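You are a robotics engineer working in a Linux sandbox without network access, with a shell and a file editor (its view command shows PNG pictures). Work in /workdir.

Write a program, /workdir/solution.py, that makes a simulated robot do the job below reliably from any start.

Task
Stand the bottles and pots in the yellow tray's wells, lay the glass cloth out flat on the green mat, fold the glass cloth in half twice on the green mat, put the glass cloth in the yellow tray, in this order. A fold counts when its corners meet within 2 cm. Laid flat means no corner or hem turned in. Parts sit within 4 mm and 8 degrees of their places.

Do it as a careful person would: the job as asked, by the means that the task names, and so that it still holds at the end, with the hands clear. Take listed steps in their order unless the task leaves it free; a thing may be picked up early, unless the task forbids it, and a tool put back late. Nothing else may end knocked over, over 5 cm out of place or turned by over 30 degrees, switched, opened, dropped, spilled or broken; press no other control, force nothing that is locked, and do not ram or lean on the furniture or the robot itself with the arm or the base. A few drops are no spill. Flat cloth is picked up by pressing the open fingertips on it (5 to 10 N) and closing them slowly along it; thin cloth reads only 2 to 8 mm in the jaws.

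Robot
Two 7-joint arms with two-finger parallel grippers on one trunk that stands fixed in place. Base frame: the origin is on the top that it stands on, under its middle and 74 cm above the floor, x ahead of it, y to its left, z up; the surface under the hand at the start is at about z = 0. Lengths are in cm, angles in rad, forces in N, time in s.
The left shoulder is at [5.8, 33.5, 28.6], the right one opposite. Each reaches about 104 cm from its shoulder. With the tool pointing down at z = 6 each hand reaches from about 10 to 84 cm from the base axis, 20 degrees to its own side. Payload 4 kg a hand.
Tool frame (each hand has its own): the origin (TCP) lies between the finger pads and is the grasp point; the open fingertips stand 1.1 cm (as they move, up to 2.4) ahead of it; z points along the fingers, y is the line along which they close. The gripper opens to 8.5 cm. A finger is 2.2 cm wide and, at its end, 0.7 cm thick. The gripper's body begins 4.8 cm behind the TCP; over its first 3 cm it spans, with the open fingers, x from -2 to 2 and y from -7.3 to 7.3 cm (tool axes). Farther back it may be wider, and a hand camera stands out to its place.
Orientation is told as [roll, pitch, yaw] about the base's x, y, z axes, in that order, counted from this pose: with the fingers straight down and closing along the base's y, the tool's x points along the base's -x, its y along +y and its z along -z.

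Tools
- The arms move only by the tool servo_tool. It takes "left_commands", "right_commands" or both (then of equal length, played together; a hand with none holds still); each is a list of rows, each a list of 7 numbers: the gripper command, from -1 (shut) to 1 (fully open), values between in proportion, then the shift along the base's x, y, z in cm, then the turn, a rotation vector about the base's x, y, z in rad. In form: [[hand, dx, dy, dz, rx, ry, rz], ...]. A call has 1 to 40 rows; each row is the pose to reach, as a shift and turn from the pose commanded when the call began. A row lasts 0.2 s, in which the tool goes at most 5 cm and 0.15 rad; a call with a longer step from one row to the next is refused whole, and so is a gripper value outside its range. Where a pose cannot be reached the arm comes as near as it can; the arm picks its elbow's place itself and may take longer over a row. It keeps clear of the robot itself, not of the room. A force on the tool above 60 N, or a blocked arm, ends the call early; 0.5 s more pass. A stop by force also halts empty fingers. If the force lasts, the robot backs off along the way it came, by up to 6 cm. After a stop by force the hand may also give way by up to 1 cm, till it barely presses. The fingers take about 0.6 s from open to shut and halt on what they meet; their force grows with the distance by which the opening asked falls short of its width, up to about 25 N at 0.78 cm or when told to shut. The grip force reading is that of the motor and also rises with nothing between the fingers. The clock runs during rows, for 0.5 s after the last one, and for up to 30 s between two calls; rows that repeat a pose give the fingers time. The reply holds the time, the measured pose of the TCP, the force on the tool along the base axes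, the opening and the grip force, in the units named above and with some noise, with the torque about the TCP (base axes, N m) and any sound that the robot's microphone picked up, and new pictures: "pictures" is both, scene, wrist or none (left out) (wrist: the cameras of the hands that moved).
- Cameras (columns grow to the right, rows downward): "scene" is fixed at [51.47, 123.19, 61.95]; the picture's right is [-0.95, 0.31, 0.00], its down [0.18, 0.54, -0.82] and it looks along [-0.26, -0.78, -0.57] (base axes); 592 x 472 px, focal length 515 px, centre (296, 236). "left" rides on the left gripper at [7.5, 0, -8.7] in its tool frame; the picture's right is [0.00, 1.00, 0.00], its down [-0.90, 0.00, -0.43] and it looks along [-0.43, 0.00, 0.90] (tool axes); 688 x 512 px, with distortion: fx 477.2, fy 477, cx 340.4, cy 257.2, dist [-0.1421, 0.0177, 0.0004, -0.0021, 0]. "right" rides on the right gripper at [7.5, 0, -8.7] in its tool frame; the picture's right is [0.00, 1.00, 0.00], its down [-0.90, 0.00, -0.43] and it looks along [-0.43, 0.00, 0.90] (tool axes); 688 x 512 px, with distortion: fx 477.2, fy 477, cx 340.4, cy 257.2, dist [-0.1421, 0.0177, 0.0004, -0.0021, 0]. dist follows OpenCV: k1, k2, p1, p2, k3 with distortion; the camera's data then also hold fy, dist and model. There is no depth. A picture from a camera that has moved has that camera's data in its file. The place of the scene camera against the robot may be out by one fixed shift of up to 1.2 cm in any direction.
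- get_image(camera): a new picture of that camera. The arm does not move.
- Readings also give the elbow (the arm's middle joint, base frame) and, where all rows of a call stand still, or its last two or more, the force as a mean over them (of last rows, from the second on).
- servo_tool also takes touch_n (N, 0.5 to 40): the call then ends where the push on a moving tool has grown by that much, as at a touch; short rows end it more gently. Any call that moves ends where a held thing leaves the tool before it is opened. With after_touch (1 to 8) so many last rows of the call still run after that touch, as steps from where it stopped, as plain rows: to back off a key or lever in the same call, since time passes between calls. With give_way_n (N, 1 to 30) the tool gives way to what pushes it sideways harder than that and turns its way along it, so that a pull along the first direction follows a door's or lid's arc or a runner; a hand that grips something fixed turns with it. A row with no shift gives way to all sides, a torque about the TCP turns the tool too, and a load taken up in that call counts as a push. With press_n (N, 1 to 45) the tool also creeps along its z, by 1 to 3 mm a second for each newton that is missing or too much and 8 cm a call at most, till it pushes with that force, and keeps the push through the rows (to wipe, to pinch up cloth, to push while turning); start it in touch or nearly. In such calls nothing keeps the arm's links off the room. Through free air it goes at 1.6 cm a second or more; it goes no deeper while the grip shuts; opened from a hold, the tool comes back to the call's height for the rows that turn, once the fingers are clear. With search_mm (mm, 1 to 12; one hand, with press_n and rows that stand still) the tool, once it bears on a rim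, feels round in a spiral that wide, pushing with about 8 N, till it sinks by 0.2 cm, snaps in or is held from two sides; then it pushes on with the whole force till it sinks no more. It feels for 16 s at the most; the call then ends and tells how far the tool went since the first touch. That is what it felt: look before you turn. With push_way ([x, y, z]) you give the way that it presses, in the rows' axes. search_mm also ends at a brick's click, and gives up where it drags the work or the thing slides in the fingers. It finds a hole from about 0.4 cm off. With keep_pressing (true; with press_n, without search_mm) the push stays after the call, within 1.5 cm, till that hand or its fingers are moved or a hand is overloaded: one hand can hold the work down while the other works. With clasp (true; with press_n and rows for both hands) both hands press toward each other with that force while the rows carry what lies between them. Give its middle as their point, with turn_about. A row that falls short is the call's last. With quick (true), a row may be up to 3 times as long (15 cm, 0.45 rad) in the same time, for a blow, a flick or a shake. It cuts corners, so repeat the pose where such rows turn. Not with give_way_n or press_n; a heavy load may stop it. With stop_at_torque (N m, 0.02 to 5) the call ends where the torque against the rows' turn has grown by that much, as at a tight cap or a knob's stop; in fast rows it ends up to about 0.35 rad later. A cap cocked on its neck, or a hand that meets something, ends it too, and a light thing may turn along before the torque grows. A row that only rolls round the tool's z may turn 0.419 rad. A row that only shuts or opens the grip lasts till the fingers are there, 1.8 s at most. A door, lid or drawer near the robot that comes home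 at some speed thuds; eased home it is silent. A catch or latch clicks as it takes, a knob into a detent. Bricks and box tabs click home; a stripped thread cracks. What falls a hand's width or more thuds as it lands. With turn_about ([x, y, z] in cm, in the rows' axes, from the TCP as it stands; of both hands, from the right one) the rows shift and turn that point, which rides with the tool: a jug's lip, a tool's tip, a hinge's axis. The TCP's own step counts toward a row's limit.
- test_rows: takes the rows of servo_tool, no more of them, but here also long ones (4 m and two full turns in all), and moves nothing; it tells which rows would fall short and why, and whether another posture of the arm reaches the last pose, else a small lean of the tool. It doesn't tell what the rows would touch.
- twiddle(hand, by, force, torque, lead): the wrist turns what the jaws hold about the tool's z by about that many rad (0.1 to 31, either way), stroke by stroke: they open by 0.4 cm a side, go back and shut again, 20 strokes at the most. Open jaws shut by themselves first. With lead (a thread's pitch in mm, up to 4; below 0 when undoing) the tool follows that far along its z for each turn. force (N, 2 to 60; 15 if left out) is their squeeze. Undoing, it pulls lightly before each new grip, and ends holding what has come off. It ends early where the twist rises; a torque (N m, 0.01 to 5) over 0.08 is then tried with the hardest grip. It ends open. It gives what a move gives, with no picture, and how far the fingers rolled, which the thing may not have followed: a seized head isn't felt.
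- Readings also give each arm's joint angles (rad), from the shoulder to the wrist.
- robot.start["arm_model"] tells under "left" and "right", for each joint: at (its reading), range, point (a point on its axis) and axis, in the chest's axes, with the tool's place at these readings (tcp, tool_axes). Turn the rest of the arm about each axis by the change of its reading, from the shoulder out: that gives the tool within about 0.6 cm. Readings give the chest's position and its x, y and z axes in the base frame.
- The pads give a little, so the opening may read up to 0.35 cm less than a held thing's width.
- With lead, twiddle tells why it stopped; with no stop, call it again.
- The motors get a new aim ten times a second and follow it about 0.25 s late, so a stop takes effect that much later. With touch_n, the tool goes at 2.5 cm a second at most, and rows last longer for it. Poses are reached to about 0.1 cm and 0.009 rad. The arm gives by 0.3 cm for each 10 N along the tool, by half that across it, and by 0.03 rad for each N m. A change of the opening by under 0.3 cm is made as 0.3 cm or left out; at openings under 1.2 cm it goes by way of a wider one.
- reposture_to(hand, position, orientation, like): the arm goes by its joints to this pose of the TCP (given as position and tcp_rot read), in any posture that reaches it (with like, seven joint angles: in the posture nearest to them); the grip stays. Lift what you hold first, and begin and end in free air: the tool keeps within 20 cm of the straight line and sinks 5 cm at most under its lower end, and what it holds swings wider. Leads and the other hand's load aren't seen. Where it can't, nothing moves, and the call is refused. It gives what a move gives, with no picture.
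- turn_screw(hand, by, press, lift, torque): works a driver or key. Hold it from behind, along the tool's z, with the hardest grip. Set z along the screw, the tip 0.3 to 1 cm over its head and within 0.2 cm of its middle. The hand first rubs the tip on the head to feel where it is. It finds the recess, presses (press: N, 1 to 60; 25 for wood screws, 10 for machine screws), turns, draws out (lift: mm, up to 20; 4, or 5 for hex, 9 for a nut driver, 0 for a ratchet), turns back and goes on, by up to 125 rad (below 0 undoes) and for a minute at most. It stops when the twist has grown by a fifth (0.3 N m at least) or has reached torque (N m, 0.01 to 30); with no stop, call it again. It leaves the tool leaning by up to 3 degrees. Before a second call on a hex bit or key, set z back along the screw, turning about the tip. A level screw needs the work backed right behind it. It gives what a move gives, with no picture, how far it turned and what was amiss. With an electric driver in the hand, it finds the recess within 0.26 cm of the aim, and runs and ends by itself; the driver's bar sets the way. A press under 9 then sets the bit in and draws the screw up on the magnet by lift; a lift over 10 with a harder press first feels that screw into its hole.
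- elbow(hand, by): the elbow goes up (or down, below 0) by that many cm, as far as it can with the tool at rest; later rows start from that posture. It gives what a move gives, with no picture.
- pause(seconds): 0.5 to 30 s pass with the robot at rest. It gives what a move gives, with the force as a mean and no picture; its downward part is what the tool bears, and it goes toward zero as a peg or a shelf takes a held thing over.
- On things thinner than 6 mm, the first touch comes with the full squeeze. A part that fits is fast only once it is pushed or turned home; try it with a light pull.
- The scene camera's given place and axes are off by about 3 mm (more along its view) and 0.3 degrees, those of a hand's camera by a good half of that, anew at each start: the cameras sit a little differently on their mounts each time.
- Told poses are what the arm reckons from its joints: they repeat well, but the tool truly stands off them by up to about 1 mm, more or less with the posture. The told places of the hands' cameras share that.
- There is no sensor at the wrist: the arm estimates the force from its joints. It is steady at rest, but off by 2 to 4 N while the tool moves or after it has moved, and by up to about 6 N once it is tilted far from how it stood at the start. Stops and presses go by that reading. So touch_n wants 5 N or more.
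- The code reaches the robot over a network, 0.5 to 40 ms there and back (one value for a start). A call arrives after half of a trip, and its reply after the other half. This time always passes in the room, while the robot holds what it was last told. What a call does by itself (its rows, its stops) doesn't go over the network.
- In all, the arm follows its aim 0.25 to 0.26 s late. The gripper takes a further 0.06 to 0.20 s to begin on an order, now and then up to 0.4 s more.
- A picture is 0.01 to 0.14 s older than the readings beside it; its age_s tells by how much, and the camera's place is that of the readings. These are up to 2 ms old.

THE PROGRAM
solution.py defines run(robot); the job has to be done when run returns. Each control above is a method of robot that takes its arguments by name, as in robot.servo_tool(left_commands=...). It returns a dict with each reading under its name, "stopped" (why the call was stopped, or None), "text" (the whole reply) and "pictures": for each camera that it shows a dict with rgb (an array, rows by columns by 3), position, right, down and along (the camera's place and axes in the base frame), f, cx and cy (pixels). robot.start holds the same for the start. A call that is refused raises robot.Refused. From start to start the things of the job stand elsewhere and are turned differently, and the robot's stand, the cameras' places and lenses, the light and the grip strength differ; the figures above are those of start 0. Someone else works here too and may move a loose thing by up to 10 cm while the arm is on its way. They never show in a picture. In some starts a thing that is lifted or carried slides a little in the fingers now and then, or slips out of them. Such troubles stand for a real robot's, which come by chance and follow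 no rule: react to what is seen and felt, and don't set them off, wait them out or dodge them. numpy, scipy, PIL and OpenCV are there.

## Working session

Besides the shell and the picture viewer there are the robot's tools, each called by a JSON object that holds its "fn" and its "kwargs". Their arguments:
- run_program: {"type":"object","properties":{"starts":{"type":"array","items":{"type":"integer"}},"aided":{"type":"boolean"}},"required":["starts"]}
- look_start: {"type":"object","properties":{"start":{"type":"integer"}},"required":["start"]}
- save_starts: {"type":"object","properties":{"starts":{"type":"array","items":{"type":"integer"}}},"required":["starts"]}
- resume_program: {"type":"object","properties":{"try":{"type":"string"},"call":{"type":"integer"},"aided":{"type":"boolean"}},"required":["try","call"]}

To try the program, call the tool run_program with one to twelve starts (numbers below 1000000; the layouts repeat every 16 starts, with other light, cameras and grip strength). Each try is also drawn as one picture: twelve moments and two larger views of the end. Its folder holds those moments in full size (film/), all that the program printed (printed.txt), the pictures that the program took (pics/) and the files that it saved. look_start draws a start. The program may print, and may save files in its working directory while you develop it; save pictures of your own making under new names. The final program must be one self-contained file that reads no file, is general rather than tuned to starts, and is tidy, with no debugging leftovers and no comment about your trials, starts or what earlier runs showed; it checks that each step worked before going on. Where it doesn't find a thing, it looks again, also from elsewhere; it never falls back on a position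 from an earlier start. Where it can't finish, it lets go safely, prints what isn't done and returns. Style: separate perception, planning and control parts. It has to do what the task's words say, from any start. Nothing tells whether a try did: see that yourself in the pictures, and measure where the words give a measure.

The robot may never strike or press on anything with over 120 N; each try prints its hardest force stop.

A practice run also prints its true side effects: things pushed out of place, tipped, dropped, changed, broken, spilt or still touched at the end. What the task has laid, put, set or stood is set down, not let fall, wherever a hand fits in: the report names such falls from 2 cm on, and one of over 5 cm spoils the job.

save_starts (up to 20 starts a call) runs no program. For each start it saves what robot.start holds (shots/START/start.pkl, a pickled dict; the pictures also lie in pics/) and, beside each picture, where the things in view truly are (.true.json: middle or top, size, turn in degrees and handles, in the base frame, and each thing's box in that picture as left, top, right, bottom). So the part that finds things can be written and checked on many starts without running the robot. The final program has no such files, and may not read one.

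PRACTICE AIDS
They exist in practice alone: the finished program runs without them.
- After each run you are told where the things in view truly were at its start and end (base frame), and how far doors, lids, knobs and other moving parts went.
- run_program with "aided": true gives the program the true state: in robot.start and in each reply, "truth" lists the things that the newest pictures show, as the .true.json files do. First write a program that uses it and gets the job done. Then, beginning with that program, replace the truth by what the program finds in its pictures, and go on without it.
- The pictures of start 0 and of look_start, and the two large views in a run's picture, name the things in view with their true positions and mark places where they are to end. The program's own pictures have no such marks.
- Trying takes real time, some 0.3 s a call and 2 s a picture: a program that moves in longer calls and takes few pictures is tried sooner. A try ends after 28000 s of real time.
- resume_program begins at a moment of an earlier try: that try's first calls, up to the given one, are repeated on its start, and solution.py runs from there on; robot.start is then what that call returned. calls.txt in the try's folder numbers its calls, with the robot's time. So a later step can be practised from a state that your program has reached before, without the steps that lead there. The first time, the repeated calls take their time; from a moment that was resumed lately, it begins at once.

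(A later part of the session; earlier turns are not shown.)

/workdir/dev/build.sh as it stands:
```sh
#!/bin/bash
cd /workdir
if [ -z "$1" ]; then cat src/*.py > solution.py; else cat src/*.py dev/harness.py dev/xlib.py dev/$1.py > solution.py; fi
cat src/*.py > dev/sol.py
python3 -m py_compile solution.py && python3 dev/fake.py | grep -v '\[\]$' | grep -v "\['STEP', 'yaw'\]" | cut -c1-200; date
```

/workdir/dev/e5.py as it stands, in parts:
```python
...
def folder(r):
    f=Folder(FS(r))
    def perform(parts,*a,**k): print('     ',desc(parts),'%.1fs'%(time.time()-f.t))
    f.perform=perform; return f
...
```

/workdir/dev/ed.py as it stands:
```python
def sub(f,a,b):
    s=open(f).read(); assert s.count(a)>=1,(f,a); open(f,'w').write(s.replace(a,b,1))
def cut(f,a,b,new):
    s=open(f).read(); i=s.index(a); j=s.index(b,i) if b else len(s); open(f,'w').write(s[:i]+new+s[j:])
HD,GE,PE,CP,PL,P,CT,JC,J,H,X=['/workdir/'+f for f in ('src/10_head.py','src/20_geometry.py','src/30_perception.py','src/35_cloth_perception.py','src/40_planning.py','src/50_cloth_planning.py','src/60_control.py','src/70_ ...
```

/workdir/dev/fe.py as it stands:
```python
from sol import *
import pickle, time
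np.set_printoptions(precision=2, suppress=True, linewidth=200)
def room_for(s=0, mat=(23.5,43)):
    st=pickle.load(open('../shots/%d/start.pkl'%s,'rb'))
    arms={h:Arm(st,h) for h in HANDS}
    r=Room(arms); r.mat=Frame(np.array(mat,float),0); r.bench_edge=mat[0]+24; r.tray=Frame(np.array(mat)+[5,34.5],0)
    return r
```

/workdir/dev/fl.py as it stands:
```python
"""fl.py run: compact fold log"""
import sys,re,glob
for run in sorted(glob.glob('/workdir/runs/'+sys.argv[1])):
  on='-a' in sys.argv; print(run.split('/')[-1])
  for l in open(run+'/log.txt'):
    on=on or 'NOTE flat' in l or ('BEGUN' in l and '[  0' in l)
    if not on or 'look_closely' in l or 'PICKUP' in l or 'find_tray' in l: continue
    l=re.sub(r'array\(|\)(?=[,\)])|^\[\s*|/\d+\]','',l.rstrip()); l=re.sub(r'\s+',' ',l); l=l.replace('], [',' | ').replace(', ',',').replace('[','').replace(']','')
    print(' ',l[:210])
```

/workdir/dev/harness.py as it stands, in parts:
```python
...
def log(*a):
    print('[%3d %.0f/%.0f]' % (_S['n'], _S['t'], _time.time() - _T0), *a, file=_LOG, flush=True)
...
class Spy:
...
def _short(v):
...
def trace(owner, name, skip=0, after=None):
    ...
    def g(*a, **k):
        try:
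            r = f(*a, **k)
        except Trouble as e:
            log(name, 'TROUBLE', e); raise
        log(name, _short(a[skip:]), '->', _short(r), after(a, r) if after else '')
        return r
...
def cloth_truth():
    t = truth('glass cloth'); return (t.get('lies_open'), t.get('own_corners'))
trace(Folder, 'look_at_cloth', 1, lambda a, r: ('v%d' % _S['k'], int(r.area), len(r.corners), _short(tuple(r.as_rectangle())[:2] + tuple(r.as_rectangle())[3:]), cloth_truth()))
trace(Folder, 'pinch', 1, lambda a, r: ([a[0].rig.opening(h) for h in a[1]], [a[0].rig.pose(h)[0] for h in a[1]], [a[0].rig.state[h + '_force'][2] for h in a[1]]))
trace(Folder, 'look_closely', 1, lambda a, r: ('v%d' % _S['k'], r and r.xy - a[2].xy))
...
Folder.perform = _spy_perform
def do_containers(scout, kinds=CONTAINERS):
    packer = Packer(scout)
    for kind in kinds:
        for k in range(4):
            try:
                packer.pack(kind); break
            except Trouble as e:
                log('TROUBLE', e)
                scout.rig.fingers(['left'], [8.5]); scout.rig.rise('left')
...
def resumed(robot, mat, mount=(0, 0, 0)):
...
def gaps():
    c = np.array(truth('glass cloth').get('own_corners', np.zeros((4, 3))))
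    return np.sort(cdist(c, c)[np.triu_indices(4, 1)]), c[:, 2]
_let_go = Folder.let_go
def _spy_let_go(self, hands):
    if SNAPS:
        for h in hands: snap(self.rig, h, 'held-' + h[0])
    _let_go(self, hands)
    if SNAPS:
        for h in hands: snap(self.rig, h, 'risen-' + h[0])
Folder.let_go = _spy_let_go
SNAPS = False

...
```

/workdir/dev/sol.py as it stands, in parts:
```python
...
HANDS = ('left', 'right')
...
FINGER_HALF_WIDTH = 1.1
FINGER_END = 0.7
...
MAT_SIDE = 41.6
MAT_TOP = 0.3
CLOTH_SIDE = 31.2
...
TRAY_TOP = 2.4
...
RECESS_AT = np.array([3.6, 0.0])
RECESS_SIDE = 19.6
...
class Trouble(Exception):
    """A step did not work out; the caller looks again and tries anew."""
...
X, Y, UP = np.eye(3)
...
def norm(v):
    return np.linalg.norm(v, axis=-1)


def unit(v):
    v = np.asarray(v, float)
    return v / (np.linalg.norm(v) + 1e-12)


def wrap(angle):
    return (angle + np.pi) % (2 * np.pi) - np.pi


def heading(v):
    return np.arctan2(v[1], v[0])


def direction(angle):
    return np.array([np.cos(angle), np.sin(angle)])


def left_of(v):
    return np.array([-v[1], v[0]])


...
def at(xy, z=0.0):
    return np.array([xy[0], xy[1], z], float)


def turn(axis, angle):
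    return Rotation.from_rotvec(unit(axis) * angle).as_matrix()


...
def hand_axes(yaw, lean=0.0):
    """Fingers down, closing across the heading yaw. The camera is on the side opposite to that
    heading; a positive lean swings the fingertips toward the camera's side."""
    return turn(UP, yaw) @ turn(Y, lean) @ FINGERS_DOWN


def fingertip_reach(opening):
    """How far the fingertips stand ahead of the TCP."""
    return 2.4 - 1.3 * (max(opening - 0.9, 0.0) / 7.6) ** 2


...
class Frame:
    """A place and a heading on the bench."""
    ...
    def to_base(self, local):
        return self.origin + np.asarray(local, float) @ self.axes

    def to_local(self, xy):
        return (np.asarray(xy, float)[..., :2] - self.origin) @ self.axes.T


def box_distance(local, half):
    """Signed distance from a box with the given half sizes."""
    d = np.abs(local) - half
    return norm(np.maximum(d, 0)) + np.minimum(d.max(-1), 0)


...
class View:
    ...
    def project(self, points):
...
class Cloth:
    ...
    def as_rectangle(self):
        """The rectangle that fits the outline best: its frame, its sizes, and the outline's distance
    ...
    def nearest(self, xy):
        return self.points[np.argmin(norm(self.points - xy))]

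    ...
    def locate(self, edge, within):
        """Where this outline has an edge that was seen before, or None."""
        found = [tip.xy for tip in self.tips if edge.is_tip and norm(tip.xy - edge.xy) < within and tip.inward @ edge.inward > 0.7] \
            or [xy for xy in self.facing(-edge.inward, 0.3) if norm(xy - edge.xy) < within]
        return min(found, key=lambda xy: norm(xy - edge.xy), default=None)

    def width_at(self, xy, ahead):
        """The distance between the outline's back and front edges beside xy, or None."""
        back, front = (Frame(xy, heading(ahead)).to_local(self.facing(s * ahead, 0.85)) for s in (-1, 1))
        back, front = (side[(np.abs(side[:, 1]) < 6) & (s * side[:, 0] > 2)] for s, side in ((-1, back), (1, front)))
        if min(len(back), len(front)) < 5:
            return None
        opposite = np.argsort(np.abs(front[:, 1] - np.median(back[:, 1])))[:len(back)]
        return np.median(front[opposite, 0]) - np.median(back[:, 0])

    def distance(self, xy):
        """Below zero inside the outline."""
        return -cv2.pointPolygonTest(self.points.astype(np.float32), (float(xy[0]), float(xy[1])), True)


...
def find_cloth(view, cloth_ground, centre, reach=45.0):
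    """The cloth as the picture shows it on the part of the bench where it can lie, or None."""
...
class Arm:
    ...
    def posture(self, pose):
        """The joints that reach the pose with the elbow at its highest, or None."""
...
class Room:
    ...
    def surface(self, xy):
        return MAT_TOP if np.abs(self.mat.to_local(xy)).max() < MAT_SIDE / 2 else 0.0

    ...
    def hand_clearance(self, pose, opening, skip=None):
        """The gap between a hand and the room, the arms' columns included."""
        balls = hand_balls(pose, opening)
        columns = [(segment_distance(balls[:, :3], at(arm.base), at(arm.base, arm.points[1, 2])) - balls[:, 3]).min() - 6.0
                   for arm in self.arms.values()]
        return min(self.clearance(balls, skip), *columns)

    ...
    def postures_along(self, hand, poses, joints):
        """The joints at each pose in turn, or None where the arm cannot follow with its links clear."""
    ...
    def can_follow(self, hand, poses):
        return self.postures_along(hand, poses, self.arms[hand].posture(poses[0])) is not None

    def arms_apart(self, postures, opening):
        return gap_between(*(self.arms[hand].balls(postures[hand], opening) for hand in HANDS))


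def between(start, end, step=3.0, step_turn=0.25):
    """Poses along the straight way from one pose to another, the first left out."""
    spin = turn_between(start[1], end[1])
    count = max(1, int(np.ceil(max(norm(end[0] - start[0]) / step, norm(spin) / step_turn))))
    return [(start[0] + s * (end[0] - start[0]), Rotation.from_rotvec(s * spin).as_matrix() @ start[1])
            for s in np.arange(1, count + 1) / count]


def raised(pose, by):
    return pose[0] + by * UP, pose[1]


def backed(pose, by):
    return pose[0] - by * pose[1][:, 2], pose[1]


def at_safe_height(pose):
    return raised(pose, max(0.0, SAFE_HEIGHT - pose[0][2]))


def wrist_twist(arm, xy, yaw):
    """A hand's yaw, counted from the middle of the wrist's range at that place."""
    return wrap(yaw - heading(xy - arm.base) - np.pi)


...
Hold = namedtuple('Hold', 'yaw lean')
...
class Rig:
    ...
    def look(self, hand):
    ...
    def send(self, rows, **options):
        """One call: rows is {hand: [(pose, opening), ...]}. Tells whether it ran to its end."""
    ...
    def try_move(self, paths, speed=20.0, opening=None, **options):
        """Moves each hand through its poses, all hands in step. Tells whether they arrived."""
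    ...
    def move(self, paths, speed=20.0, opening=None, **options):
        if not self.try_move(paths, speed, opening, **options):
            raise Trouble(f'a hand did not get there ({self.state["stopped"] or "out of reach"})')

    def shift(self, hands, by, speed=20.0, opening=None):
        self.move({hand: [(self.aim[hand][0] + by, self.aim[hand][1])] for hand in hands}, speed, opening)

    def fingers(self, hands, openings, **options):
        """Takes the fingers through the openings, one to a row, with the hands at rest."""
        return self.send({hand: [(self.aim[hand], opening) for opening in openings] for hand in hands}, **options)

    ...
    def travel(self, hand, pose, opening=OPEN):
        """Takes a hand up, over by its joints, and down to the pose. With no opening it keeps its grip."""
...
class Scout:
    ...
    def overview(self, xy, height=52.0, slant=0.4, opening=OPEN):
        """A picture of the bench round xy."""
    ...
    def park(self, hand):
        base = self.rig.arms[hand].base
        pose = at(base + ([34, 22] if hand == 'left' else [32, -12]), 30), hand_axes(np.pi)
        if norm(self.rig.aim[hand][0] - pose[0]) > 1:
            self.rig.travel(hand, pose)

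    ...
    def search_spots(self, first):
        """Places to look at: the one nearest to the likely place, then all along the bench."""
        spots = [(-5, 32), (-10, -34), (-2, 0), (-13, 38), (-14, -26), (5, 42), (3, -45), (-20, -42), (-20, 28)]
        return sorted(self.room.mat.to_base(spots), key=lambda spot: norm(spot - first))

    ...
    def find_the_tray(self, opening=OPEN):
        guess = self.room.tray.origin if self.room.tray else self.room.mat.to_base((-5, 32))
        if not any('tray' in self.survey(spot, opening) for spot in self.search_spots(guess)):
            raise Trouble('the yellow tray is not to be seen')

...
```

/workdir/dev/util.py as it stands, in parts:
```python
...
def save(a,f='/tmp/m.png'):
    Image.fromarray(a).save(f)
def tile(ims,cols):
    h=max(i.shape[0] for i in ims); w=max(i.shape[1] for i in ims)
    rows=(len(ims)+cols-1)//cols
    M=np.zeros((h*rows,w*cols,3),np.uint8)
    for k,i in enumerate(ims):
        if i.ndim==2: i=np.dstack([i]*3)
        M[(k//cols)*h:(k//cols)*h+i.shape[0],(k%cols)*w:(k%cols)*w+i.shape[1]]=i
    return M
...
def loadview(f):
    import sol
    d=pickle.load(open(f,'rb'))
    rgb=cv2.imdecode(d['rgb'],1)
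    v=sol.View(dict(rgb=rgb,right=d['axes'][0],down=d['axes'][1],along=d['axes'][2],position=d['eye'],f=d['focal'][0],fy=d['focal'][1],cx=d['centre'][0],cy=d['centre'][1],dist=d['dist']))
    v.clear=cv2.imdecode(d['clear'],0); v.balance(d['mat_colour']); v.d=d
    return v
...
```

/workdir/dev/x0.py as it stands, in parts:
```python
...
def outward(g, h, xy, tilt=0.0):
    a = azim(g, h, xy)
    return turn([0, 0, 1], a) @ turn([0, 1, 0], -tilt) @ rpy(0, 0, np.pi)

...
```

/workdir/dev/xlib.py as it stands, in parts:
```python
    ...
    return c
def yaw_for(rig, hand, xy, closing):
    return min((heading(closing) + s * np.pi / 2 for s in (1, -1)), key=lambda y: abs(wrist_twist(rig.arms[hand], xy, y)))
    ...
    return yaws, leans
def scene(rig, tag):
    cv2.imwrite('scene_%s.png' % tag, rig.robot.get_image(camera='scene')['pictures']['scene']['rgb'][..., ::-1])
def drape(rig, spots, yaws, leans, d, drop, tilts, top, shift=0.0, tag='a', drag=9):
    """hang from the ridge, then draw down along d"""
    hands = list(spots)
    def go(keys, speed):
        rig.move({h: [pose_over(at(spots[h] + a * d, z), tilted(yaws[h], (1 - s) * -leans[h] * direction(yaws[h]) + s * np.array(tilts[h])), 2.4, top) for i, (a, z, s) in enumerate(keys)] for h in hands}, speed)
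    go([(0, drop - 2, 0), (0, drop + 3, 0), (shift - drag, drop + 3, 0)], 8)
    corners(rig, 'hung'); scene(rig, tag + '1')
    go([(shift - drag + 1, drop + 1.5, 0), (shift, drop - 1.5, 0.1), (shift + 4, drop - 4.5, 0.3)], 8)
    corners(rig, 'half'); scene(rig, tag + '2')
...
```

{"fn": "resume_program", "kwargs": {"try": "014_start5", "call": 159, "aided": true}}

```text
start 5: the program ran to its end; ended at 438 s after 74 calls; force stops 0; side effects: none; picture: runs/022_start5/film.png
truly, at the start (base frame, cm): resin bottle middle [16.9, 12.1, 4.1], turned 111.0 degrees; hardener bottle middle [8.8, 62.7, 3.3], turned -131.0 degrees; pigment pot middle [7.8, 10.8, 2.1], turned -74.0 degrees; gel coat pot middle [6.8, 78.8, 2.4], turned 139.0 degrees; glass cloth middle [30.2, 3.5, 1.7], its own corners [[26.4, 1.2, 2.8], [26.2, 9.3, 1.5], [26.7, 8.5, 1.8], [39.9, -8.0, 0.1]], 28% lying open; green mat top [23.5, 38.0, 0.3], turned -90.0 degrees; yellow tray top [32.1, 72.5, 0.4], turned -90.0 degrees; shackle pack middle [28.5, -20.0, 0.8], turned 5.0 degrees; yellow tray middle [28.5, 72.5, 1.2], turned 90.0 degrees; brown mailer right inner wall middle [32.0, -31.6, 0.2], turned to 0.0 degrees (shut 90.0, open 0.0)
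truly, at the end (base frame, cm): resin bottle middle [17.6, 65.0, 4.5], turned -115.0 degrees; hardener bottle middle [17.7, 69.9, 3.7], turned -116.0 degrees; pigment pot middle [17.7, 74.4, 2.5], turned 24.0 degrees; gel coat pot middle [17.7, 80.1, 2.8], turned 124.0 degrees; glass cloth middle [34.9, 40.6, 0.7], its own corners [[26.0, 35.9, 0.4], [26.8, 34.3, 0.4], [26.0, 34.3, 0.4], [26.8, 34.7, 0.6]], 26% lying open; green mat top [23.5, 38.0, 0.3], turned -90.0 degrees; yellow tray top [32.1, 72.6, 0.4], turned -91.0 degrees; brown mailer right front ear middle [40.4, -39.6, 0.2], turned to -0.0 degrees (shut 90.0, open 0.0); brown mailer front wall middle [40.5, -51.0, 0.2], turned to 0.0 degrees (shut 90.0, open 0.0); brown mailer middle [32.0, -51.0, 0.2], turned 90.0 degrees; brown mailer right outer wall middle [32.0, -38.5, 0.2], turned to -0.0 degrees (shut 90.0, open 0.0); brown mailer right wall top middle [32.0, -35.0, 0.2], turned to 0.0 degrees (shut 90.0, open 0.0); brown mailer right inner wall middle [32.0, -31.6, 0.2], turned to 0.0 degrees (shut 90.0, open 0.0); brown mailer right back ear middle [23.6, -39.6, 0.2], turned to 0.0 degrees (shut 90.0, open 0.0); brown mailer back wall middle [23.4, -51.0, 0.2], turned to -0.0 degrees (shut 90.0, open 0.0); brown mailer left front ear middle [40.4, -62.4, 0.2], turned to -0.0 degrees (shut 90.0, open 0.0)
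truly, parts that move: brown mailer right inner wall turns from 90 (shut) to 0 (open) degrees: 0 at the start, 0 to 0 on the way, 0 at the end; brown mailer right wall top turns from 90 (shut) to 0 (open) degrees: 0 at the start, 0 to 0 on the way, 0 at the end; brown mailer right front ear turns from 90 (shut) to 0 (open) degrees: -0 at the start, -0 to -0 on the way, -0 at the end; brown mailer right outer wall turns from 90 (shut) to 0 (open) degrees: -0 at the start, -0 to -0 on the way, -0 at the end; brown mailer right back ear turns from 90 (shut) to 0 (open) degrees: 0 at the start, 0 to 0 on the way, 0 at the end; brown mailer front wall turns from 90 (shut) to 0 (open) degrees: 0 at the start, 0 to 0 on the way, 0 at the end; brown mailer right lid wing turns from 90 (shut) to 0 (open) degrees: 0 at the start, 0 to 0 on the way, 0 at the end; brown mailer back wall turns from 90 (shut) to 0 (open) degrees: -0 at the start, -0 to -0 on the way, -0 at the end
```

```bash
cd /workdir/dev; python3 fl.py 022_start5 | tail -n +6; python3 - <<'EOF'
from util import *
from fe import *
R='/workdir/runs/022_start5/'
ims=[]
for t in ('a1','a2','b1','b2'):
    im=cv2.imread(R+'scene_%s.png'%t)[...,::-1]; ims.append(cv2.resize(im[130:322,170:428],(516,384),interpolation=cv2.INTER_CUBIC))
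import glob
ks=sorted(glob.glob(R+'v*.pkl'))
for k in (ks[-1],ks[-7]):
    v=loadview(k); c=v.project(np.array([34,38,0.])).astype(int); ims.append(cv2.resize(np.pad(v.rgb,((200,200),(200,200),(0,0)))[c[1]+200-128:c[1]+200+128,c[0]+200-172:c[0]+200+172],(516,384)))
save(tile(ims,3))
EOF
```

```text
  27 349 look_at_cloth () -> cloth ('v4',1002,2,'(F(29.4 35.61 -0.135,31.68 31.71,0.69,0.97)',(1.0,16.1,52.7,1.2 | 47.1,48.9,0.2 | 43.1,17.7,0.4 | 12.6,22.6,0.4)
  34 374 RIDGE {'left': 0,'right': 0} 0.19,0.19 31.33,49.25,2.85 | 27.69,22.17,2.82)
  37 379 SNAP v5 hung 0.19 (19.2,52.5,2.5) (21.5,52.4,2.4) (17.1,21.3,2.1) (16.0,22.3,2.9)
  40 382 SNAP v6 half 0.19 (24.8,51.6,1.3) (25.1,51.9,0.4) (20.8,20.7,0.4) (21.0,21.8,0.5)
  43 385 SNAP v7 laid 0.19 (29.1,50.8,1.4) (29.2,51.1,0.4) (25.1,19.9,0.4) (25.5,20.6,0.5)
  53 401 look_at_cloth () -> cloth ('v8',506,4,'(F(34.5 34.74 -0.136,15.93 31.8 ,0.47,0.58)',(0.51,29.2,50.8,1.4 | 29.2,51.1,0.4 | 25.1,19.9,0.4 | 25.5,20.6,0.5)
  53 401 NOTE  0.81 1.04 30.44 30.72 31.19 31.47 1.4 0.4 0.4 0.5
  57 419 RIDGE {'left': 0} 0.61 32.76,35.06,2.93)
  59 420 SNAP v9 ridge2 0.51 (28.0,47.2,1.5) (28.0,47.5,0.4) (25.1,23.5,0.4) (25.6,24.4,0.5)
  61 424 SNAP v10 hung 0.51 (25.4,27.8,3.1) (25.4,26.1,2.2) (25.0,26.1,2.1) (25.8,25.2,2.9)
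  64 427 SNAP v11 half 0.51 (25.3,32.0,0.4) (26.0,30.4,0.4) (25.1,30.5,0.4) (26.0,30.6,0.5)
  67 429 SNAP v12 laid 0.38 (26.0,35.9,0.4) (26.8,34.4,0.4) (26.1,34.4,0.4) (26.8,34.7,0.6)
  70 432 SNAP v13 free2 2.4 (26.0,35.9,0.4) (26.8,34.3,0.4) (26.0,34.3,0.4) (26.8,34.7,0.6)
  74 438 look_at_cloth () -> cloth ('v14',258,4,'(F(34.93 40.72 -0.199,16. 16.18,0.43,0.57)',(0.26,26.0,35.9,0.4 | 26.8,34.3,0.4 | 26.0,34.3,0.4 | 26.8,34.7,0.6)
  74 438 NOTE 0.45 0.8 0.92 1.46 1.6 1.79 0.4 0.4 0.4 0.6
```

View /tmp/m.png

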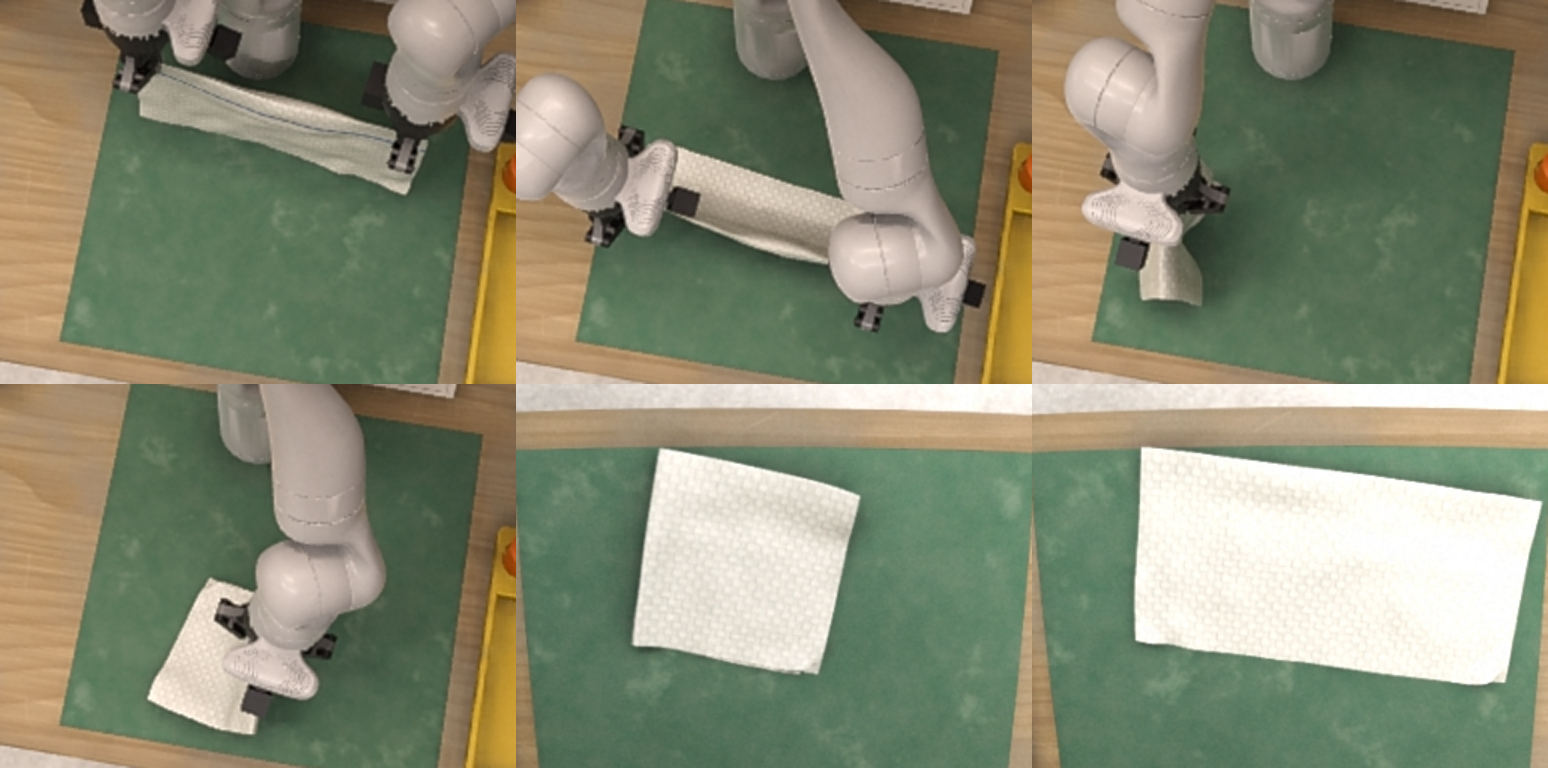

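```bash
cd /workdir; cp -r src old/src_022; cat > src/50_cloth_planning.py <<'EOF'
# ======================================================================================
# Planning: the cloth
# ======================================================================================

RELEASE_OPENING = 2.4
DRAG = 9.0        # how far a hanging hem is trailed before the cloth is laid, so that it cannot tuck under
SMOOTHING = 2.0   # how far the open fingers stroke outward over a pinched edge
LEANS = (0.0, -0.25, 0.25, -0.45, 0.45, -0.6, 0.6)

# A place on the cloth's outline, and the direction into the cloth there.
Edge = namedtuple('Edge', 'xy inward is_tip')
# A pinch: the middle of the open jaws, the direction along which they close, their opening, and how
# far the hand goes that way meanwhile. The edge is the one that the pinch is measured from, if any.
Grip = namedtuple('Grip', 'xy closing opening slide edge')
# The way of a frame that rides with the held cloth, as rows of x, y, z and turn. The frame heads to
# the side on which the cloth lies when it is let go.
Course = namedtuple('Course', 'source steps')
# One hand's part in a move: its pinch, how it holds for it, and the poses that follow.
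Part = namedtuple('Part', 'grip hold poses')


def edge_grips(edge, opening=2.8, margin=1.1, slews=(0.0, 0.35, -0.35, 0.75, -0.75)):
    """Pinches that gather the edge against an inner finger that stays where it is, the best first."""
    closings = [direction(heading(edge.inward) + slew) for slew in slews]
    return [Grip(edge.xy + margin * edge.inward + opening / 2 * closing, closing, opening, opening / 2, edge) for closing in closings]


def root_of(grip):
    return grip.xy + grip.slide * grip.closing


def pose_over(spot, axes, opening, floor):
    """The tool's pose with its fingertips at the spot, or so much higher that they clear the floor."""
    overhang = FINGER_HALF_WIDTH * abs(axes[2, 0]) + (opening / 2 + FINGER_END) * abs(axes[2, 1])
    return at(spot, max(spot[2], floor + overhang)) - fingertip_reach(opening) * axes[:, 2], axes


def pinching_pose(room, grip, hold):
    return pose_over(at(grip.xy), hand_axes(hold.yaw, hold.lean), grip.opening, room.surface(grip.xy))


def can_press(room, hand, grip, hold):
    pose = pinching_pose(room, grip, hold)
    approach = between(at_safe_height(backed(pose, 8)), backed(pose, 8), 6.0) + [backed(pose, 4), pose]
    return room.arms[hand].posture(raised(pose, -0.7)) is not None and room.can_follow(hand, approach) \
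        and min(room.hand_clearance(backed(pose, by), grip.opening) for by in (0, 8)) > 0.2


def pinch_holds(room, hand, grips):
    """The workable pinches, each with its cost and the most upright hold for it."""
    for rank, grip in enumerate(grips):
        for yaw in heading(grip.closing) + np.array([1, -1]) * np.pi / 2:
            if abs(wrist_twist(room.arms[hand], grip.xy, yaw)) < 2.85:
                lean = next((lean for lean in LEANS if can_press(room, hand, grip, Hold(yaw, lean))), None)
                if lean is not None:
                    yield 2 * abs(lean) + 0.3 * rank, grip, Hold(yaw, lean)


def make_course(source, keys):
    keys = np.array(keys, float)
    legs = [np.linspace(a, b, 2 + int(max(norm(b[:3] - a[:3]) / 4, abs(b[3] - a[3]) / 0.2)))[1:] for a, b in zip(keys, keys[1:])]
    return Course(source, np.vstack([keys[:1]] + legs))


def fingertip_track(course, grip):
    """Where the shut fingertips go (x, y, z) for the pinched cloth to follow a course."""
    held = course.source.to_local(root_of(grip))
    return np.array([at(Frame(step[:2], course.source.yaw + step[3]).to_base(held), step[2]) for step in course.steps])


def suited_tilt(arm, spot):
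    """The tilt of the fingers, as a level vector, with which an arm best reaches a spot."""
    reach = spot[:2] - arm.base
    return unit(reach) * np.clip((np.hypot(norm(reach), spot[2] + 4) - 42) / 55, -0.6, 0.6)


def final_tilts(room, hand, grip, hold, course):
    """The tilts that a hand may end with, and their costs. An edge is let go with both fingertips on
    the bench; a crease from fingers that point at the cloth, so that it lies down flat."""
    end, turned = fingertip_track(course, grip)[-1], course.steps[-1, 3]
    if grip.edge is None:
        body = direction(course.source.yaw + turned)
        return [(0.5 - parting + 0.5 * abs(aside), parting * body + aside * left_of(body))
                for parting in (0.5, 0.3, 0.1) for aside in (0.0, 0.3, -0.3)]
    closing = direction(heading(grip.closing) + turned)
    smoothed = grip._replace(xy=end[:2] - (grip.slide + SMOOTHING) * closing)
    lean = next((lean for lean in LEANS if can_press(room, hand, smoothed, Hold(hold.yaw + turned, lean))), None)
    return [] if lean is None else [(abs(lean), -lean * direction(hold.yaw + turned))]


def carrying_poses(arm, grip, hold, course, final_tilt):
    """Poses along a course. The hand turns with the cloth, and tilts the way that suits its reach."""
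    gone = np.r_[0, np.cumsum(norm(np.diff(course.steps[:, :3], axis=0)))]
    poses = []
    for spot, turned, way in zip(fingertip_track(course, grip), course.steps[:, 3], gone):
        tilt = -hold.lean * direction(hold.yaw + turned)
        tilt += (suited_tilt(arm, spot) - tilt) * min(1.0, way / 15)
        tilt += (final_tilt - tilt) * max(0.0, 1 - (gone[-1] - way) / 13)
        axes = turn(at(-left_of(tilt)), norm(tilt)) @ hand_axes(hold.yaw + turned)
        poses.append(pose_over(spot, axes, 0.0 if grip.edge else RELEASE_OPENING, course.steps[-1, 2]))
    return poses[1:]


def hand_ways(room, hand, grips, course):
    """A hand's first few workable parts along a course, each with its cost and its postures."""
    arm, found = room.arms[hand], []
    for cost, grip, hold in pinch_holds(room, hand, grips):
        start = arm.posture(pinching_pose(room, grip, hold))
        for extra, tilt in final_tilts(room, hand, grip, hold, course) if start is not None else ():
            poses = carrying_poses(arm, grip, hold, course, tilt)
            postures = room.postures_along(hand, poses + [backed(poses[-1], 5)], start)
            if postures and all(room.hand_clearance(pose, RELEASE_OPENING) > 0.2 for pose in poses[::-2]):
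                found.append((cost + extra, Part(grip, hold, poses), [start] + postures))
                break
        if len(found) == 4:
            break
    return found


def plan_parts(room, grips, course):
    """The cheapest parts for the hands that keep the arms apart: {hand: part} or None."""
    ways = []
    for hand in grips:
        ways.append(hand_ways(room, hand, grips[hand], course))
        if not ways[-1]:
            return None
    for choice in sorted(product(*ways), key=lambda choice: sum(way[0] for way in choice)):
        if len(choice) == 1 or all(room.arms_apart(dict(zip(grips, postures)), 4.0) > 0.5
                                   for postures in list(zip(*(way[2] for way in choice)))[::2]):
            return {hand: way[1] for hand, way in zip(grips, choice)}
    return None


# A way to take the cloth up: the possible pinches for one hand or two, a frame that heads from
# there into the cloth, and the length that will hang from the fingers.
Pickup = namedtuple('Pickup', 'name grips source drop')


def lay_course(room, pickup, goal, rim):
    """Lifts the cloth till it hangs free, trails its lowest hem, over a rim if there is one, and
    draws it down so that the pickup's frame ends at the goal."""
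    source, drop = pickup.source, pickup.drop
    swing, ahead = wrap(goal.yaw - source.yaw), direction(goal.yaw)
    peeled, hung = source.origin + 0.3 * drop * unit(room.cloth.centre - source.origin), goal.origin + (drop + DRAG) * ahead
    high = drop + rim + 3
    if pickup.grips[0][0].edge:
        lift = [(*peeled, 0.7 * drop, 0.1 * swing), (*(0.7 * peeled + 0.3 * hung), high, 0.3 * swing)]
        landing = [(3, 3.5), (0, 2.4), (SMOOTHING - 0.5, MAT_TOP + 0.4)]
    else:
        lift, landing = [(*source.origin, high, 0)], [(3, 3), (0, MAT_TOP + 0.6)]
    descent = [(drop + DRAG, high), (drop + DRAG - 1, high - 1.5), (drop, drop - 1.5), (drop - 4, drop - 4.5)] + landing
    return make_course(source, [(*source.origin, 0, 0), (*source.origin, 3, 0)] + lift
                       + [(*(goal.origin + way * ahead), z, swing) for way, z in descent])


def plan_lay(room, pickup, goals, rim=0.0):
    """The easiest way to lay the cloth at one of the goals: ({hand: part}, goal) or None."""
    options = []
    for hands, (rank, goal) in product((HANDS, HANDS[::-1]), enumerate(goals)):
        course = lay_course(room, pickup, goal, rim)
        tracks = {hand: fingertip_track(course, grips[0]) for hand, grips in zip(hands, pickup.grips)}
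        reach = max(np.abs(norm(track[:, :2] - room.arms[hand].base) - 45).max() for hand, track in tracks.items())
        if reach < 38 and (len(tracks) == 1 or (tracks['left'] - tracks['right'])[:, 1].min() > -8):
            options.append((abs(course.steps[-1, 3]) + reach / 15 + 0.3 * rank, hands, course, goal))
    for _, hands, course, goal in sorted(options, key=lambda option: option[0])[:6]:
        parts = plan_parts(room, dict(zip(hands, pickup.grips)), course)
        if parts:
            return parts, goal
    return None


# --- Spreading -------------------------------------------------------------------------

def flat_places(room):
    """Places for the middle of the cloth's back hem on the mat, clear of the left arm's column."""
    base, play = room.arms['left'].base, (MAT_SIDE - CLOTH_SIDE) / 2 - 0.5
    x = np.clip(room.mat.origin[0] + MAT_SIDE / 2 - CLOTH_SIDE - 0.5, base[0] + 6.5, base[0] + 9)
    y = np.clip((base[1] + room.mat.origin[1]) / 2 + 1, room.mat.origin[1] - play, room.mat.origin[1] + play)
    return [Frame(np.array([x + ahead, y + aside]), 0.0) for ahead, aside in ((0, 0), (0, -1.5), (0, 1.5), (1.5, 0), (1.5, -2), (1.5, 2))]


def work_places(room, length, width):
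    """Where a cloth of that size can be drawn out on the free bench, within reach of both hands."""
    x, y = room.bench_edge - 17, room.mat.origin[1]
    places = [Frame(np.array([x, y + aside]), np.pi / 2) for aside in (-46, -38)] \
        + [Frame(np.array([x, y + aside + length]), -np.pi / 2) for aside in (-40, -32)]
    if length < CLOTH_SIDE + 4:
        y += max(width, CLOTH_SIDE) / 2 - 47
        places = [Frame(np.array([max(x + 12 - length, 12), y]), 0.0), Frame(np.array([x + 15, y]), np.pi)] + places
    return places


def tip_edge(tip):
    return Edge(tip.xy, tip.inward, True)


def hem_pickups(cloth):
    """Two places on one straight hem that begins at a corner, the widest pair first."""
    found = []
    for tip in cloth.corners:
        for along, length in tip.hems:
            inward = left_of(along) * np.sign(left_of(along) @ tip.inward)
            far = [other for other in cloth.tips if abs(norm(other.xy - tip.xy) - CLOTH_SIDE + 0.5) < 2.0
                   and unit(other.xy - tip.xy) @ along > 0.97 and abs(other.angle - np.pi / 2) < 0.45]
            if far and length > 8:
                second, worth = tip_edge(far[0]), CLOTH_SIDE + 3 * far[0].square + 0.05 * length
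            elif length > 13:
                worth = min(length, CLOTH_SIDE) - 2
                second = Edge(cloth.nearest(tip.xy + worth * along), unit(inward - 0.6 * along), False)
            else:
                continue
            along = unit(second.xy - tip.xy)
            source = Frame(tip.xy + CLOTH_SIDE / 2 * along, heading(left_of(along) * np.sign(left_of(along) @ inward)))
            drop = np.hypot(CLOTH_SIDE, CLOTH_SIDE - min(worth, CLOTH_SIDE)) - 2.5
            grips = edge_grips(tip_edge(tip)), edge_grips(second)
            found.append((worth, Pickup('hem' if worth > 22 else 'part of a hem', grips, source, drop)))
    return [pickup for _, pickup in sorted(found, key=lambda item: -item[0])]


def far_pickups(cloth):
    """The two ends of a cloth that is drawn out long, one of them taken a little to the side so
    that the corners which hang between them do not come to cover each other."""
    found = []
    for near, far in product(cloth.tips, repeat=2):
        if norm(far.xy - near.xy) > 0.85 * CLOTH_SIDE:
            for along, length in far.hems:
                inward = left_of(along) * np.sign(left_of(along) @ far.inward)
                second = Edge(cloth.nearest(far.xy + np.clip(length - 1.5, 3, 7) * along), inward, False)
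                across = left_of(unit(second.xy - near.xy))
                source = Frame((near.xy + second.xy) / 2, heading(across * np.sign(across @ inward)))
                worth = norm(far.xy - near.xy) + 3 * near.square + min(length, 9)
                found.append((worth, Pickup('ends', (edge_grips(tip_edge(near)), edge_grips(second)), source, 0.85 * CLOTH_SIDE)))
    return [pickup for _, pickup in sorted(found, key=lambda item: -item[0])]


def tip_pickups(cloth):
    """Single tips, the likeliest corners first."""
    tips = sorted(cloth.tips, key=lambda tip: abs(tip.angle - 1.5) - 2 * tip.square - 0.1 * norm(tip.xy - cloth.centre))
    return [Pickup('tip', (edge_grips(tip_edge(tip)),), Frame(tip.xy, heading(tip.inward)), np.sqrt(2) * CLOTH_SIDE - 4)
            for tip in tips]


def plan_spreading(room, pickups):
    """A lay from the first pickup that allows one; a whole hem goes on the mat if it can."""
    options = [(pickup, flat_places(room)) for pickup in pickups if pickup.name == pickups[0].name == 'hem']
    options += [(pickup, work_places(room, pickup.drop, norm(pickup.grips[0][0].xy - pickup.grips[-1][0].xy))) for pickup in pickups]
    return next(filter(None, (plan_lay(room, pickup, goals) for pickup, goals in options)), None)


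# --- Folding and stowing -----------------------------------------------------------------

def crease_pickup(middle, across, opening, offsets):
    """Pinches on the line that halves the cloth. Lifted there, its halves hang side by side."""
    grips = [[Grip(middle + offset * left_of(across), across, opening, 0.0, None)] for offset in offsets]
    return Pickup('crease', grips, Frame(middle, heading(across)), (CLOTH_SIDE - opening) / 2)


def plan_first_fold(room, shape):
    """Both hands lift the line across the cloth's middle, and draw it down toward the mat's front."""
    pickup = crease_pickup(shape.frame.origin, -shape.frame.axes[0], 4.0, np.array([-1, 1]) * (CLOTH_SIDE / 2 - 2.2))
    x, y = min(room.mat.origin[0] + MAT_SIDE / 2 - 1.5, room.arms['left'].base[0] + 35.5), flat_places(room)[0].origin[1]
    return plan_lay(room, pickup, [Frame(np.array([x - 2 - back, y]), np.pi) for back in (0, 2, 4)])


def plan_second_fold(room, shape, crease):
    """One hand lifts the strip's middle in a tall ridge, nearer to its open side than to its crease."""
    along = shape.frame.axes[np.argmax(shape.size)]
    for across in sorted((along, -along), key=lambda across: across[1]):
        pickup = crease_pickup(shape.frame.origin, across, 8.0, [-1.9 * np.sign(left_of(across) @ crease)])
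        x = min(room.mat.origin[0] + MAT_SIDE / 2 - 9.5, room.arms['left'].base[0] + 28)
        side = np.sign(across[1])
        plan = plan_lay(room, pickup, [Frame(np.array([x, room.mat.origin[1] - side * way]), side * np.pi / 2) for way in (5, 8)])
        if plan:
            return plan
    return None


def plan_stow(room, shape, crease):
    """Hangs the folded cloth from its last crease, and draws it down in the tray's recess."""
    inward = min([*shape.frame.axes, *-shape.frame.axes], key=lambda side: side @ crease)
    half = np.abs(shape.frame.axes @ inward) @ shape.size / 2
    edge = Edge(shape.frame.origin - half * inward, inward, False)
    pickup = Pickup('packet', (edge_grips(edge, 4.0, 1.4, [0.0]),), Frame(edge.xy, heading(inward)), 2 * half - 5.4)
    yaws = room.tray.yaw + np.array([-1, 1, 0]) * np.pi / 2
    return plan_lay(room, pickup, [Frame(room.tray.to_base(RECESS_AT) - half * direction(yaw), yaw) for yaw in yaws], TRAY_TOP)
EOF
cat > src/80_job_cloth.py <<'EOF'
# ======================================================================================
# The job: the cloth
# ======================================================================================

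FOLDED_SIZES = ((CLOTH_SIDE, CLOTH_SIDE), (CLOTH_SIDE / 2, CLOTH_SIDE), (CLOTH_SIDE / 2, CLOTH_SIDE / 2))


def shifted(pose, by):
    return pose[0] + at(by), pose[1]


class Folder:
    """Spreads, folds and stows the cloth."""

    def __init__(self, scout):
        self.scout, self.rig, self.room = scout, scout.rig, scout.room
        self.expected = None
        self.folds = 0        # how many folds the cloth should have by now
        self.creases = {}     # number of a fold: the side to which its crease was laid
        self.best_area, self.stale = 0.0, 0

    def look_at_cloth(self):
        """The cloth's outline from a view centred on it."""
        room, guess = self.room, self.expected
        self.scout.park('right')
        if guess is None:
            guess = room.cloth.centre if room.cloth else room.mat.to_base((5, -35))
        for spot in [guess] + self.scout.search_spots(guess):
            for _ in range(3):
                view = self.scout.overview(np.minimum(spot - [6, 0], [room.bench_edge - 22, np.inf]), 58, 0.28)
                cloth = find_cloth(view, room.cloth_ground, spot)
                if cloth is None:
                    break
                room.cloth, self.expected = cloth, None
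                if (cloth.sure | (cloth.points[:, 0] > room.bench_edge - 1.2)).mean() > 0.98 or norm(cloth.centre - spot) < 3:
                    return cloth
                spot = cloth.centre
        raise Trouble('the cloth is not to be seen')

    def look_closely(self, hand, grip):
        """How far the hand's own camera shows the pinch's place from where it was planned."""
        cloth = find_cloth(self.rig.look(hand), self.room.cloth_ground, grip.xy, 12.0)
        if cloth is not None and grip.edge is None and cloth.lies_like(self.room.cloth):
            return np.zeros(2)
        xy = cloth and grip.edge and cloth.locate(grip.edge, 2.2)
        if xy is None:
            raise Trouble('the cloth is no longer where it lay')
        return xy - grip.edge.xy

    def reach_for(self, parts):
        """Brings the open fingertips to just over the cloth; gives each hand's shift from its plan."""
        rig = self.rig
        if 'left' not in parts:
            self.scout.park('left')
        down = {hand: pinching_pose(self.room, part.grip, part.hold) for hand, part in parts.items()}
        for hand in sorted(parts):
            rig.travel(hand, at_safe_height(backed(down[hand], 8)), None)
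        rig.move({hand: [backed(pose, 8)] for hand, pose in down.items()}, opening=max(part.grip.opening for part in parts.values()))
        shifts = {hand: self.look_closely(hand, part.grip) for hand, part in parts.items()}
        rig.move({hand: [raised(shifted(pose, shifts[hand]), 3.5)] for hand, pose in down.items()})
        rig.try_move({hand: [raised(shifted(pose, shifts[hand]), 0.5)] for hand, pose in down.items()}, speed=5, touch_n=8)
        return shifts

    def stroke(self, steps, closings, force):
        """Presses the fingertips down and takes them through steps of (opening, shift along the closing)."""
        rig = self.rig
        rig.send({hand: [(shifted(rig.aim[hand], way * closing), opening) for opening, way in steps]
                  for hand, closing in closings.items()}, press_n=force, push_way=[0, 0, -1])

    def pinch(self, parts):
        """Closes the pressed fingertips slowly along the cloth, so that a ridge rises between them."""
        grip = next(iter(parts.values())).grip
        shares = np.r_[0, 0, np.linspace(0, 1, 1 + int(grip.opening / 0.45)), 1, 1, 1]
        self.stroke([((1 - s) * grip.opening, s * grip.slide) for s in shares], {hand: part.grip.closing for hand, part in parts.items()}, 7)
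        self.rig.shift(list(parts), 2 * UP, speed=5)
        if min(map(self.rig.opening, parts)) < 0.08:
            raise Trouble('the cloth is not in the fingers')

    def unpinch(self, parts):
        """Opens the pressed fingertips, which draws the ridge flat again, and strokes it outward."""
        grip = next(iter(parts.values())).grip
        closings = {hand: self.rig.aim[hand][1][:2, 1] * np.sign(left_of(direction(part.hold.yaw)) @ part.grip.closing)
                    for hand, part in parts.items()}
        opening = [(s * grip.opening, -s * grip.slide) for s in np.r_[0, 0, np.linspace(0, 1, 7)]]
        self.stroke(opening + [(grip.opening, -grip.slide - s * SMOOTHING) for s in (0.25, 0.5, 0.75, 1, 1)], closings, 5)

    def follow(self, paths, speed):
        """Moves the hands along their paths, and on to the end if the cloth slips from one of them."""
        rig = self.rig
        for _ in range(3):
            if rig.try_move(paths, speed):
                return
            done = np.argmin(sum(norm(np.array([pose[0] for pose in poses]) - rig.aim[hand][0]) for hand, poses in paths.items()))
            paths = {hand: poses[min(done + 1, len(poses) - 1):] for hand, poses in paths.items()}
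        raise Trouble('the hands were held up with the cloth')

    def let_go(self, hands):
        rig = self.rig
        if any(rig.asked[hand] < RELEASE_OPENING for hand in hands):
            rig.fingers(hands, [1.2, RELEASE_OPENING, RELEASE_OPENING])
        rig.try_move({hand: [backed(rig.aim[hand], 5)] for hand in hands}, speed=8)

    def perform(self, plan, speed):
        """Pinches the cloth, takes it along the planned way and lets it go."""
        if plan is None:
            raise Trouble('the hands find no way with the cloth')
        parts, goal = plan
        shifts = self.reach_for(parts)
        try:
            self.pinch(parts)
            self.expected = goal.to_base((CLOTH_SIDE / 3, 0))
            self.follow({hand: [shifted(pose, shifts[hand]) for pose in part.poses] for hand, part in parts.items()}, speed)
            if all(part.grip.edge for part in parts.values()):
                self.unpinch(parts)
        finally:
            self.let_go(list(parts))

    def spread(self, cloth):
        self.stale = 0 if cloth.area > self.best_area + 20 else self.stale + 1
        self.best_area = max(self.best_area, cloth.area)
        pickups = hem_pickups(cloth)[:8] + far_pickups(cloth)[:3] + tip_pickups(cloth)
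        if self.stale > 2:
            self.best_area, self.stale, pickups = 0.0, 0, tip_pickups(cloth)
        elif self.stale > 1:
            pickups = pickups[1:] + pickups[:1]
        self.perform(plan_spreading(self.room, pickups), 14)

    def fold(self, plan):
        self.folds += 1
        if plan is not None:
            self.creases[self.folds] = -direction(plan[1].yaw)
        self.perform(plan, 9)

    def folds_seen(self, shape):
        """How many good folds a shape shows, of those that were made: 0 for the flat cloth, or None."""
        for folds in range(self.folds + 1):
            excess = np.sort(shape.size) - FOLDED_SIZES[folds]
            if excess.min() > -0.7 and excess.max() < 1.3 and shape.misfit < 1.3 and shape.blunt < 1.6:
                return folds
        return None

    def lies_on_mat(self, shape):
        mat = self.room.mat
        unavoidable = max(0.0, mat.to_local(flat_places(self.room)[0].origin)[0] + CLOTH_SIDE - MAT_SIDE / 2)
        return box_distance(mat.to_local(shape.corners), MAT_SIDE / 2).max() < unavoidable + 2.0

    def advance(self):
        """Looks at the cloth and does the next thing that it needs. Tells whether it lies in the tray."""
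        room, cloth = self.room, self.look_at_cloth()
        shape = cloth.as_rectangle()
        folds = self.folds_seen(shape)
        self.folds = folds or 0
        if folds == 2:
            self.scout.find_the_tray()
            room.cloth = cloth
            if box_distance(room.tray.to_local(shape.corners) - RECESS_AT, RECESS_SIDE / 2).max() < 0.3:
                return True
            self.perform(plan_stow(room, shape, self.creases[2]), 9)
        elif folds == 1:
            self.fold(plan_second_fold(room, shape, self.creases[1]))
        elif folds == 0 and self.lies_on_mat(shape):
            self.fold(plan_first_fold(room, shape))
        else:
            self.spread(cloth)
        return False
EOF
cd dev; python3 - <<'EOF'
from ed import *
cut(CP,"    def width_at(","    def distance(",'''    def lies_like(self, earlier):
        """Whether the clearly seen part of this outline keeps to an earlier one."""
        return self.sure.sum() > 20 and np.median([abs(earlier.distance(xy)) for xy in self.points[self.sure][::3]]) < 0.8

''')
cut(H,"trace(Folder, 'pinch'","def do_containers",'''trace(Folder, 'look_closely', 3, lambda a, r: 'v%d' % _S['k'])
_plan_lay = plan_lay
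def plan_lay(room, pickup, goals, rim=0.0):
    t = _time.time(); r = _plan_lay(room, pickup, goals, rim)
    log('PICKUP', pickup.name.replace(' ', '_'), bool(r), [g[0].xy for g in pickup.grips], r and _short(r[1]), '%.1fs' % (_time.time() - t))
    return r
def snap(rig, hand, tag):
    rig.look(hand)
    log('SNAP', 'v%d' % _S['k'], tag, rig.opening(hand), rig.pose(hand)[0], cloth_truth())
_perform = Folder.perform
def _spy_perform(self, plan, *a, **k):
    if plan: log('PERFORM', {h: (_short(p.grip.xy), _short(p.hold), _short(p.poses[-1][0]), _short(p.poses[-1][1][:2, 2])) for h, p in plan[0].items()})
    return _perform(self, plan, *a, **k)
Folder.perform = _spy_perform
_pinch = Folder.pinch
def _spy_pinch(self, parts):
    try: _pinch(self, parts)
    finally:
        log('PINCH', [self.rig.opening(h) for h in parts])
        if SNAPS:
            for h in parts: snap(self.rig, h, 'pinched-' + h[0])
Folder.pinch = _spy_pinch
_unpinch = Folder.unpinch
def _spy_unpinch(self, parts):
    if SNAPS:
        for h in parts: snap(self.rig, h, 'landed-' + h[0])
    _unpinch(self, parts)
Folder.unpinch = _spy_unpinch
''')
cut(H,"_let_go = Folder.let_go",None,'''_let_go = Folder.let_go
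def _spy_let_go(self, hands):
    _let_go(self, hands)
    if SNAPS:
        for h in hands: snap(self.rig, h, 'risen-' + h[0])
Folder.let_go = _spy_let_go
SNAPS = False
trace(Folder, 'folds_seen', 9, lambda a, r: 'gaps %s z %s' % gaps())
''')
cut(X,"def yaw_for(",None,'''def scene(rig, tag):
    cv2.imwrite('scene_%s.png' % tag, rig.robot.get_image(camera='scene')['pictures']['scene']['rgb'][..., ::-1])
def do_cloth(folder, n):
    for k in range(n):
        try:
            if folder.advance(): log('DONE'); return
        except Trouble as e:
            log('TROUBLE', e)
    folder.look_at_cloth()
''')
EOF
cat > x3.py <<'EOF'
def run(robot):
    global SNAPS
    try:
        scout = resumed(robot, (23.5, 38), (0.1, 0.13, -0.45)); folder = Folder(scout); rig = scout.rig
        folder.expected = np.array([29., 35]); cloth = folder.look_at_cloth()
        SNAPS = True
        folder.spread(cloth)
        do_cloth(folder, 4)
    except Exception:
        log(_tb.format_exc())
EOF
./build.sh x3; cat e6.py fe.py fake.py
```

```text
unused: ['begin', 'scene']
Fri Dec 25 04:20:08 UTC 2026
from e5 import *
for mat in MATS[1:]:
    r=mk(mat); f=folder(r); print(mat)
    for x in (11.5,12.5,13.5,15):
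        row=''
        for y in (32,33,34,35,36,37,38,39,40,42):
            r.cloth=c=square((x,y),0)
            br,fr,fl,bl=c.as_rectangle().corners
            E=[Edge(q,unit(c.centre-q),np.array([1.,0]),True) for q in (bl,br,fl,fr)]
            a=[len(pinch_holds(r,h,e)) for h,e in zip(HANDS,E)]
            b=[len(hand_ways(r,h,e,fold_course(e,t.xy,.4))) for h,e,t in zip(HANDS,E,E[2:])]
            row+=' y%d:%d%d/%d%d'%(y,a[0],b[0],a[1],b[1])
        print(' x',x,row)
from sol import *
import pickle, time
np.set_printoptions(precision=2, suppress=True, linewidth=200)
def room_for(s=0, mat=(23.5,43)):
    st=pickle.load(open('../shots/%d/start.pkl'%s,'rb'))
    arms={h:Arm(st,h) for h in HANDS}
    r=Room(arms); r.mat=Frame(np.array(mat,float),0); r.bench_edge=mat[0]+24; r.tray=Frame(np.array(mat)+[5,34.5],0)
    return r
"""Dry run of solution.py's cloth planning is not possible; this only checks names."""
import ast,sys,builtins
src=open('/workdir/solution.py').read(); t=ast.parse(src)
defined=set(dir(builtins))
for n in ast.walk(t):
    if isinstance(n,(ast.FunctionDef,ast.ClassDef)): defined.add(n.name)
    elif isinstance(n,ast.Name) and isinstance(n.ctx,ast.Store): defined.add(n.id)
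    elif isinstance(n,ast.arg): defined.add(n.arg)
    elif isinstance(n,ast.alias): defined.add((n.asname or n.name).split('.')[0])
    elif isinstance(n,ast.ExceptHandler) and n.name: defined.add(n.name)
print('undefined:',sorted({n.id for n in ast.walk(t) if isinstance(n,ast.Name) and n.id not in defined}))
attrs={n.name for n in ast.walk(t) if isinstance(n,ast.FunctionDef)}|{n.attr for n in ast.walk(t) if isinstance(n,ast.Attribute) and isinstance(n.ctx,ast.Store)}
own=('self','rig','room','scout','folder','packer','arm','view','grid','cloth')
print('unknown attrs:',sorted({n.attr for n in ast.walk(t) if isinstance(n,ast.Attribute) and n.attr not in attrs and ((isinstance(n.value,ast.Name) and n.value.id in own) or (isinstance(n.value,ast.Attribute) and n.value.attr in own))}))
used={n.id for n in ast.walk(t) if isinstance(n,ast.Name) and isinstance(n.ctx,ast.Load)}|{n.attr for n in ast.walk(t) if isinstance(n,ast.Attribute)}
print('unused:',sorted({n.name for n in ast.walk(t) if isinstance(n,(ast.FunctionDef,ast.ClassDef))}-used-{'run','__init__','__getattr__'}))
```

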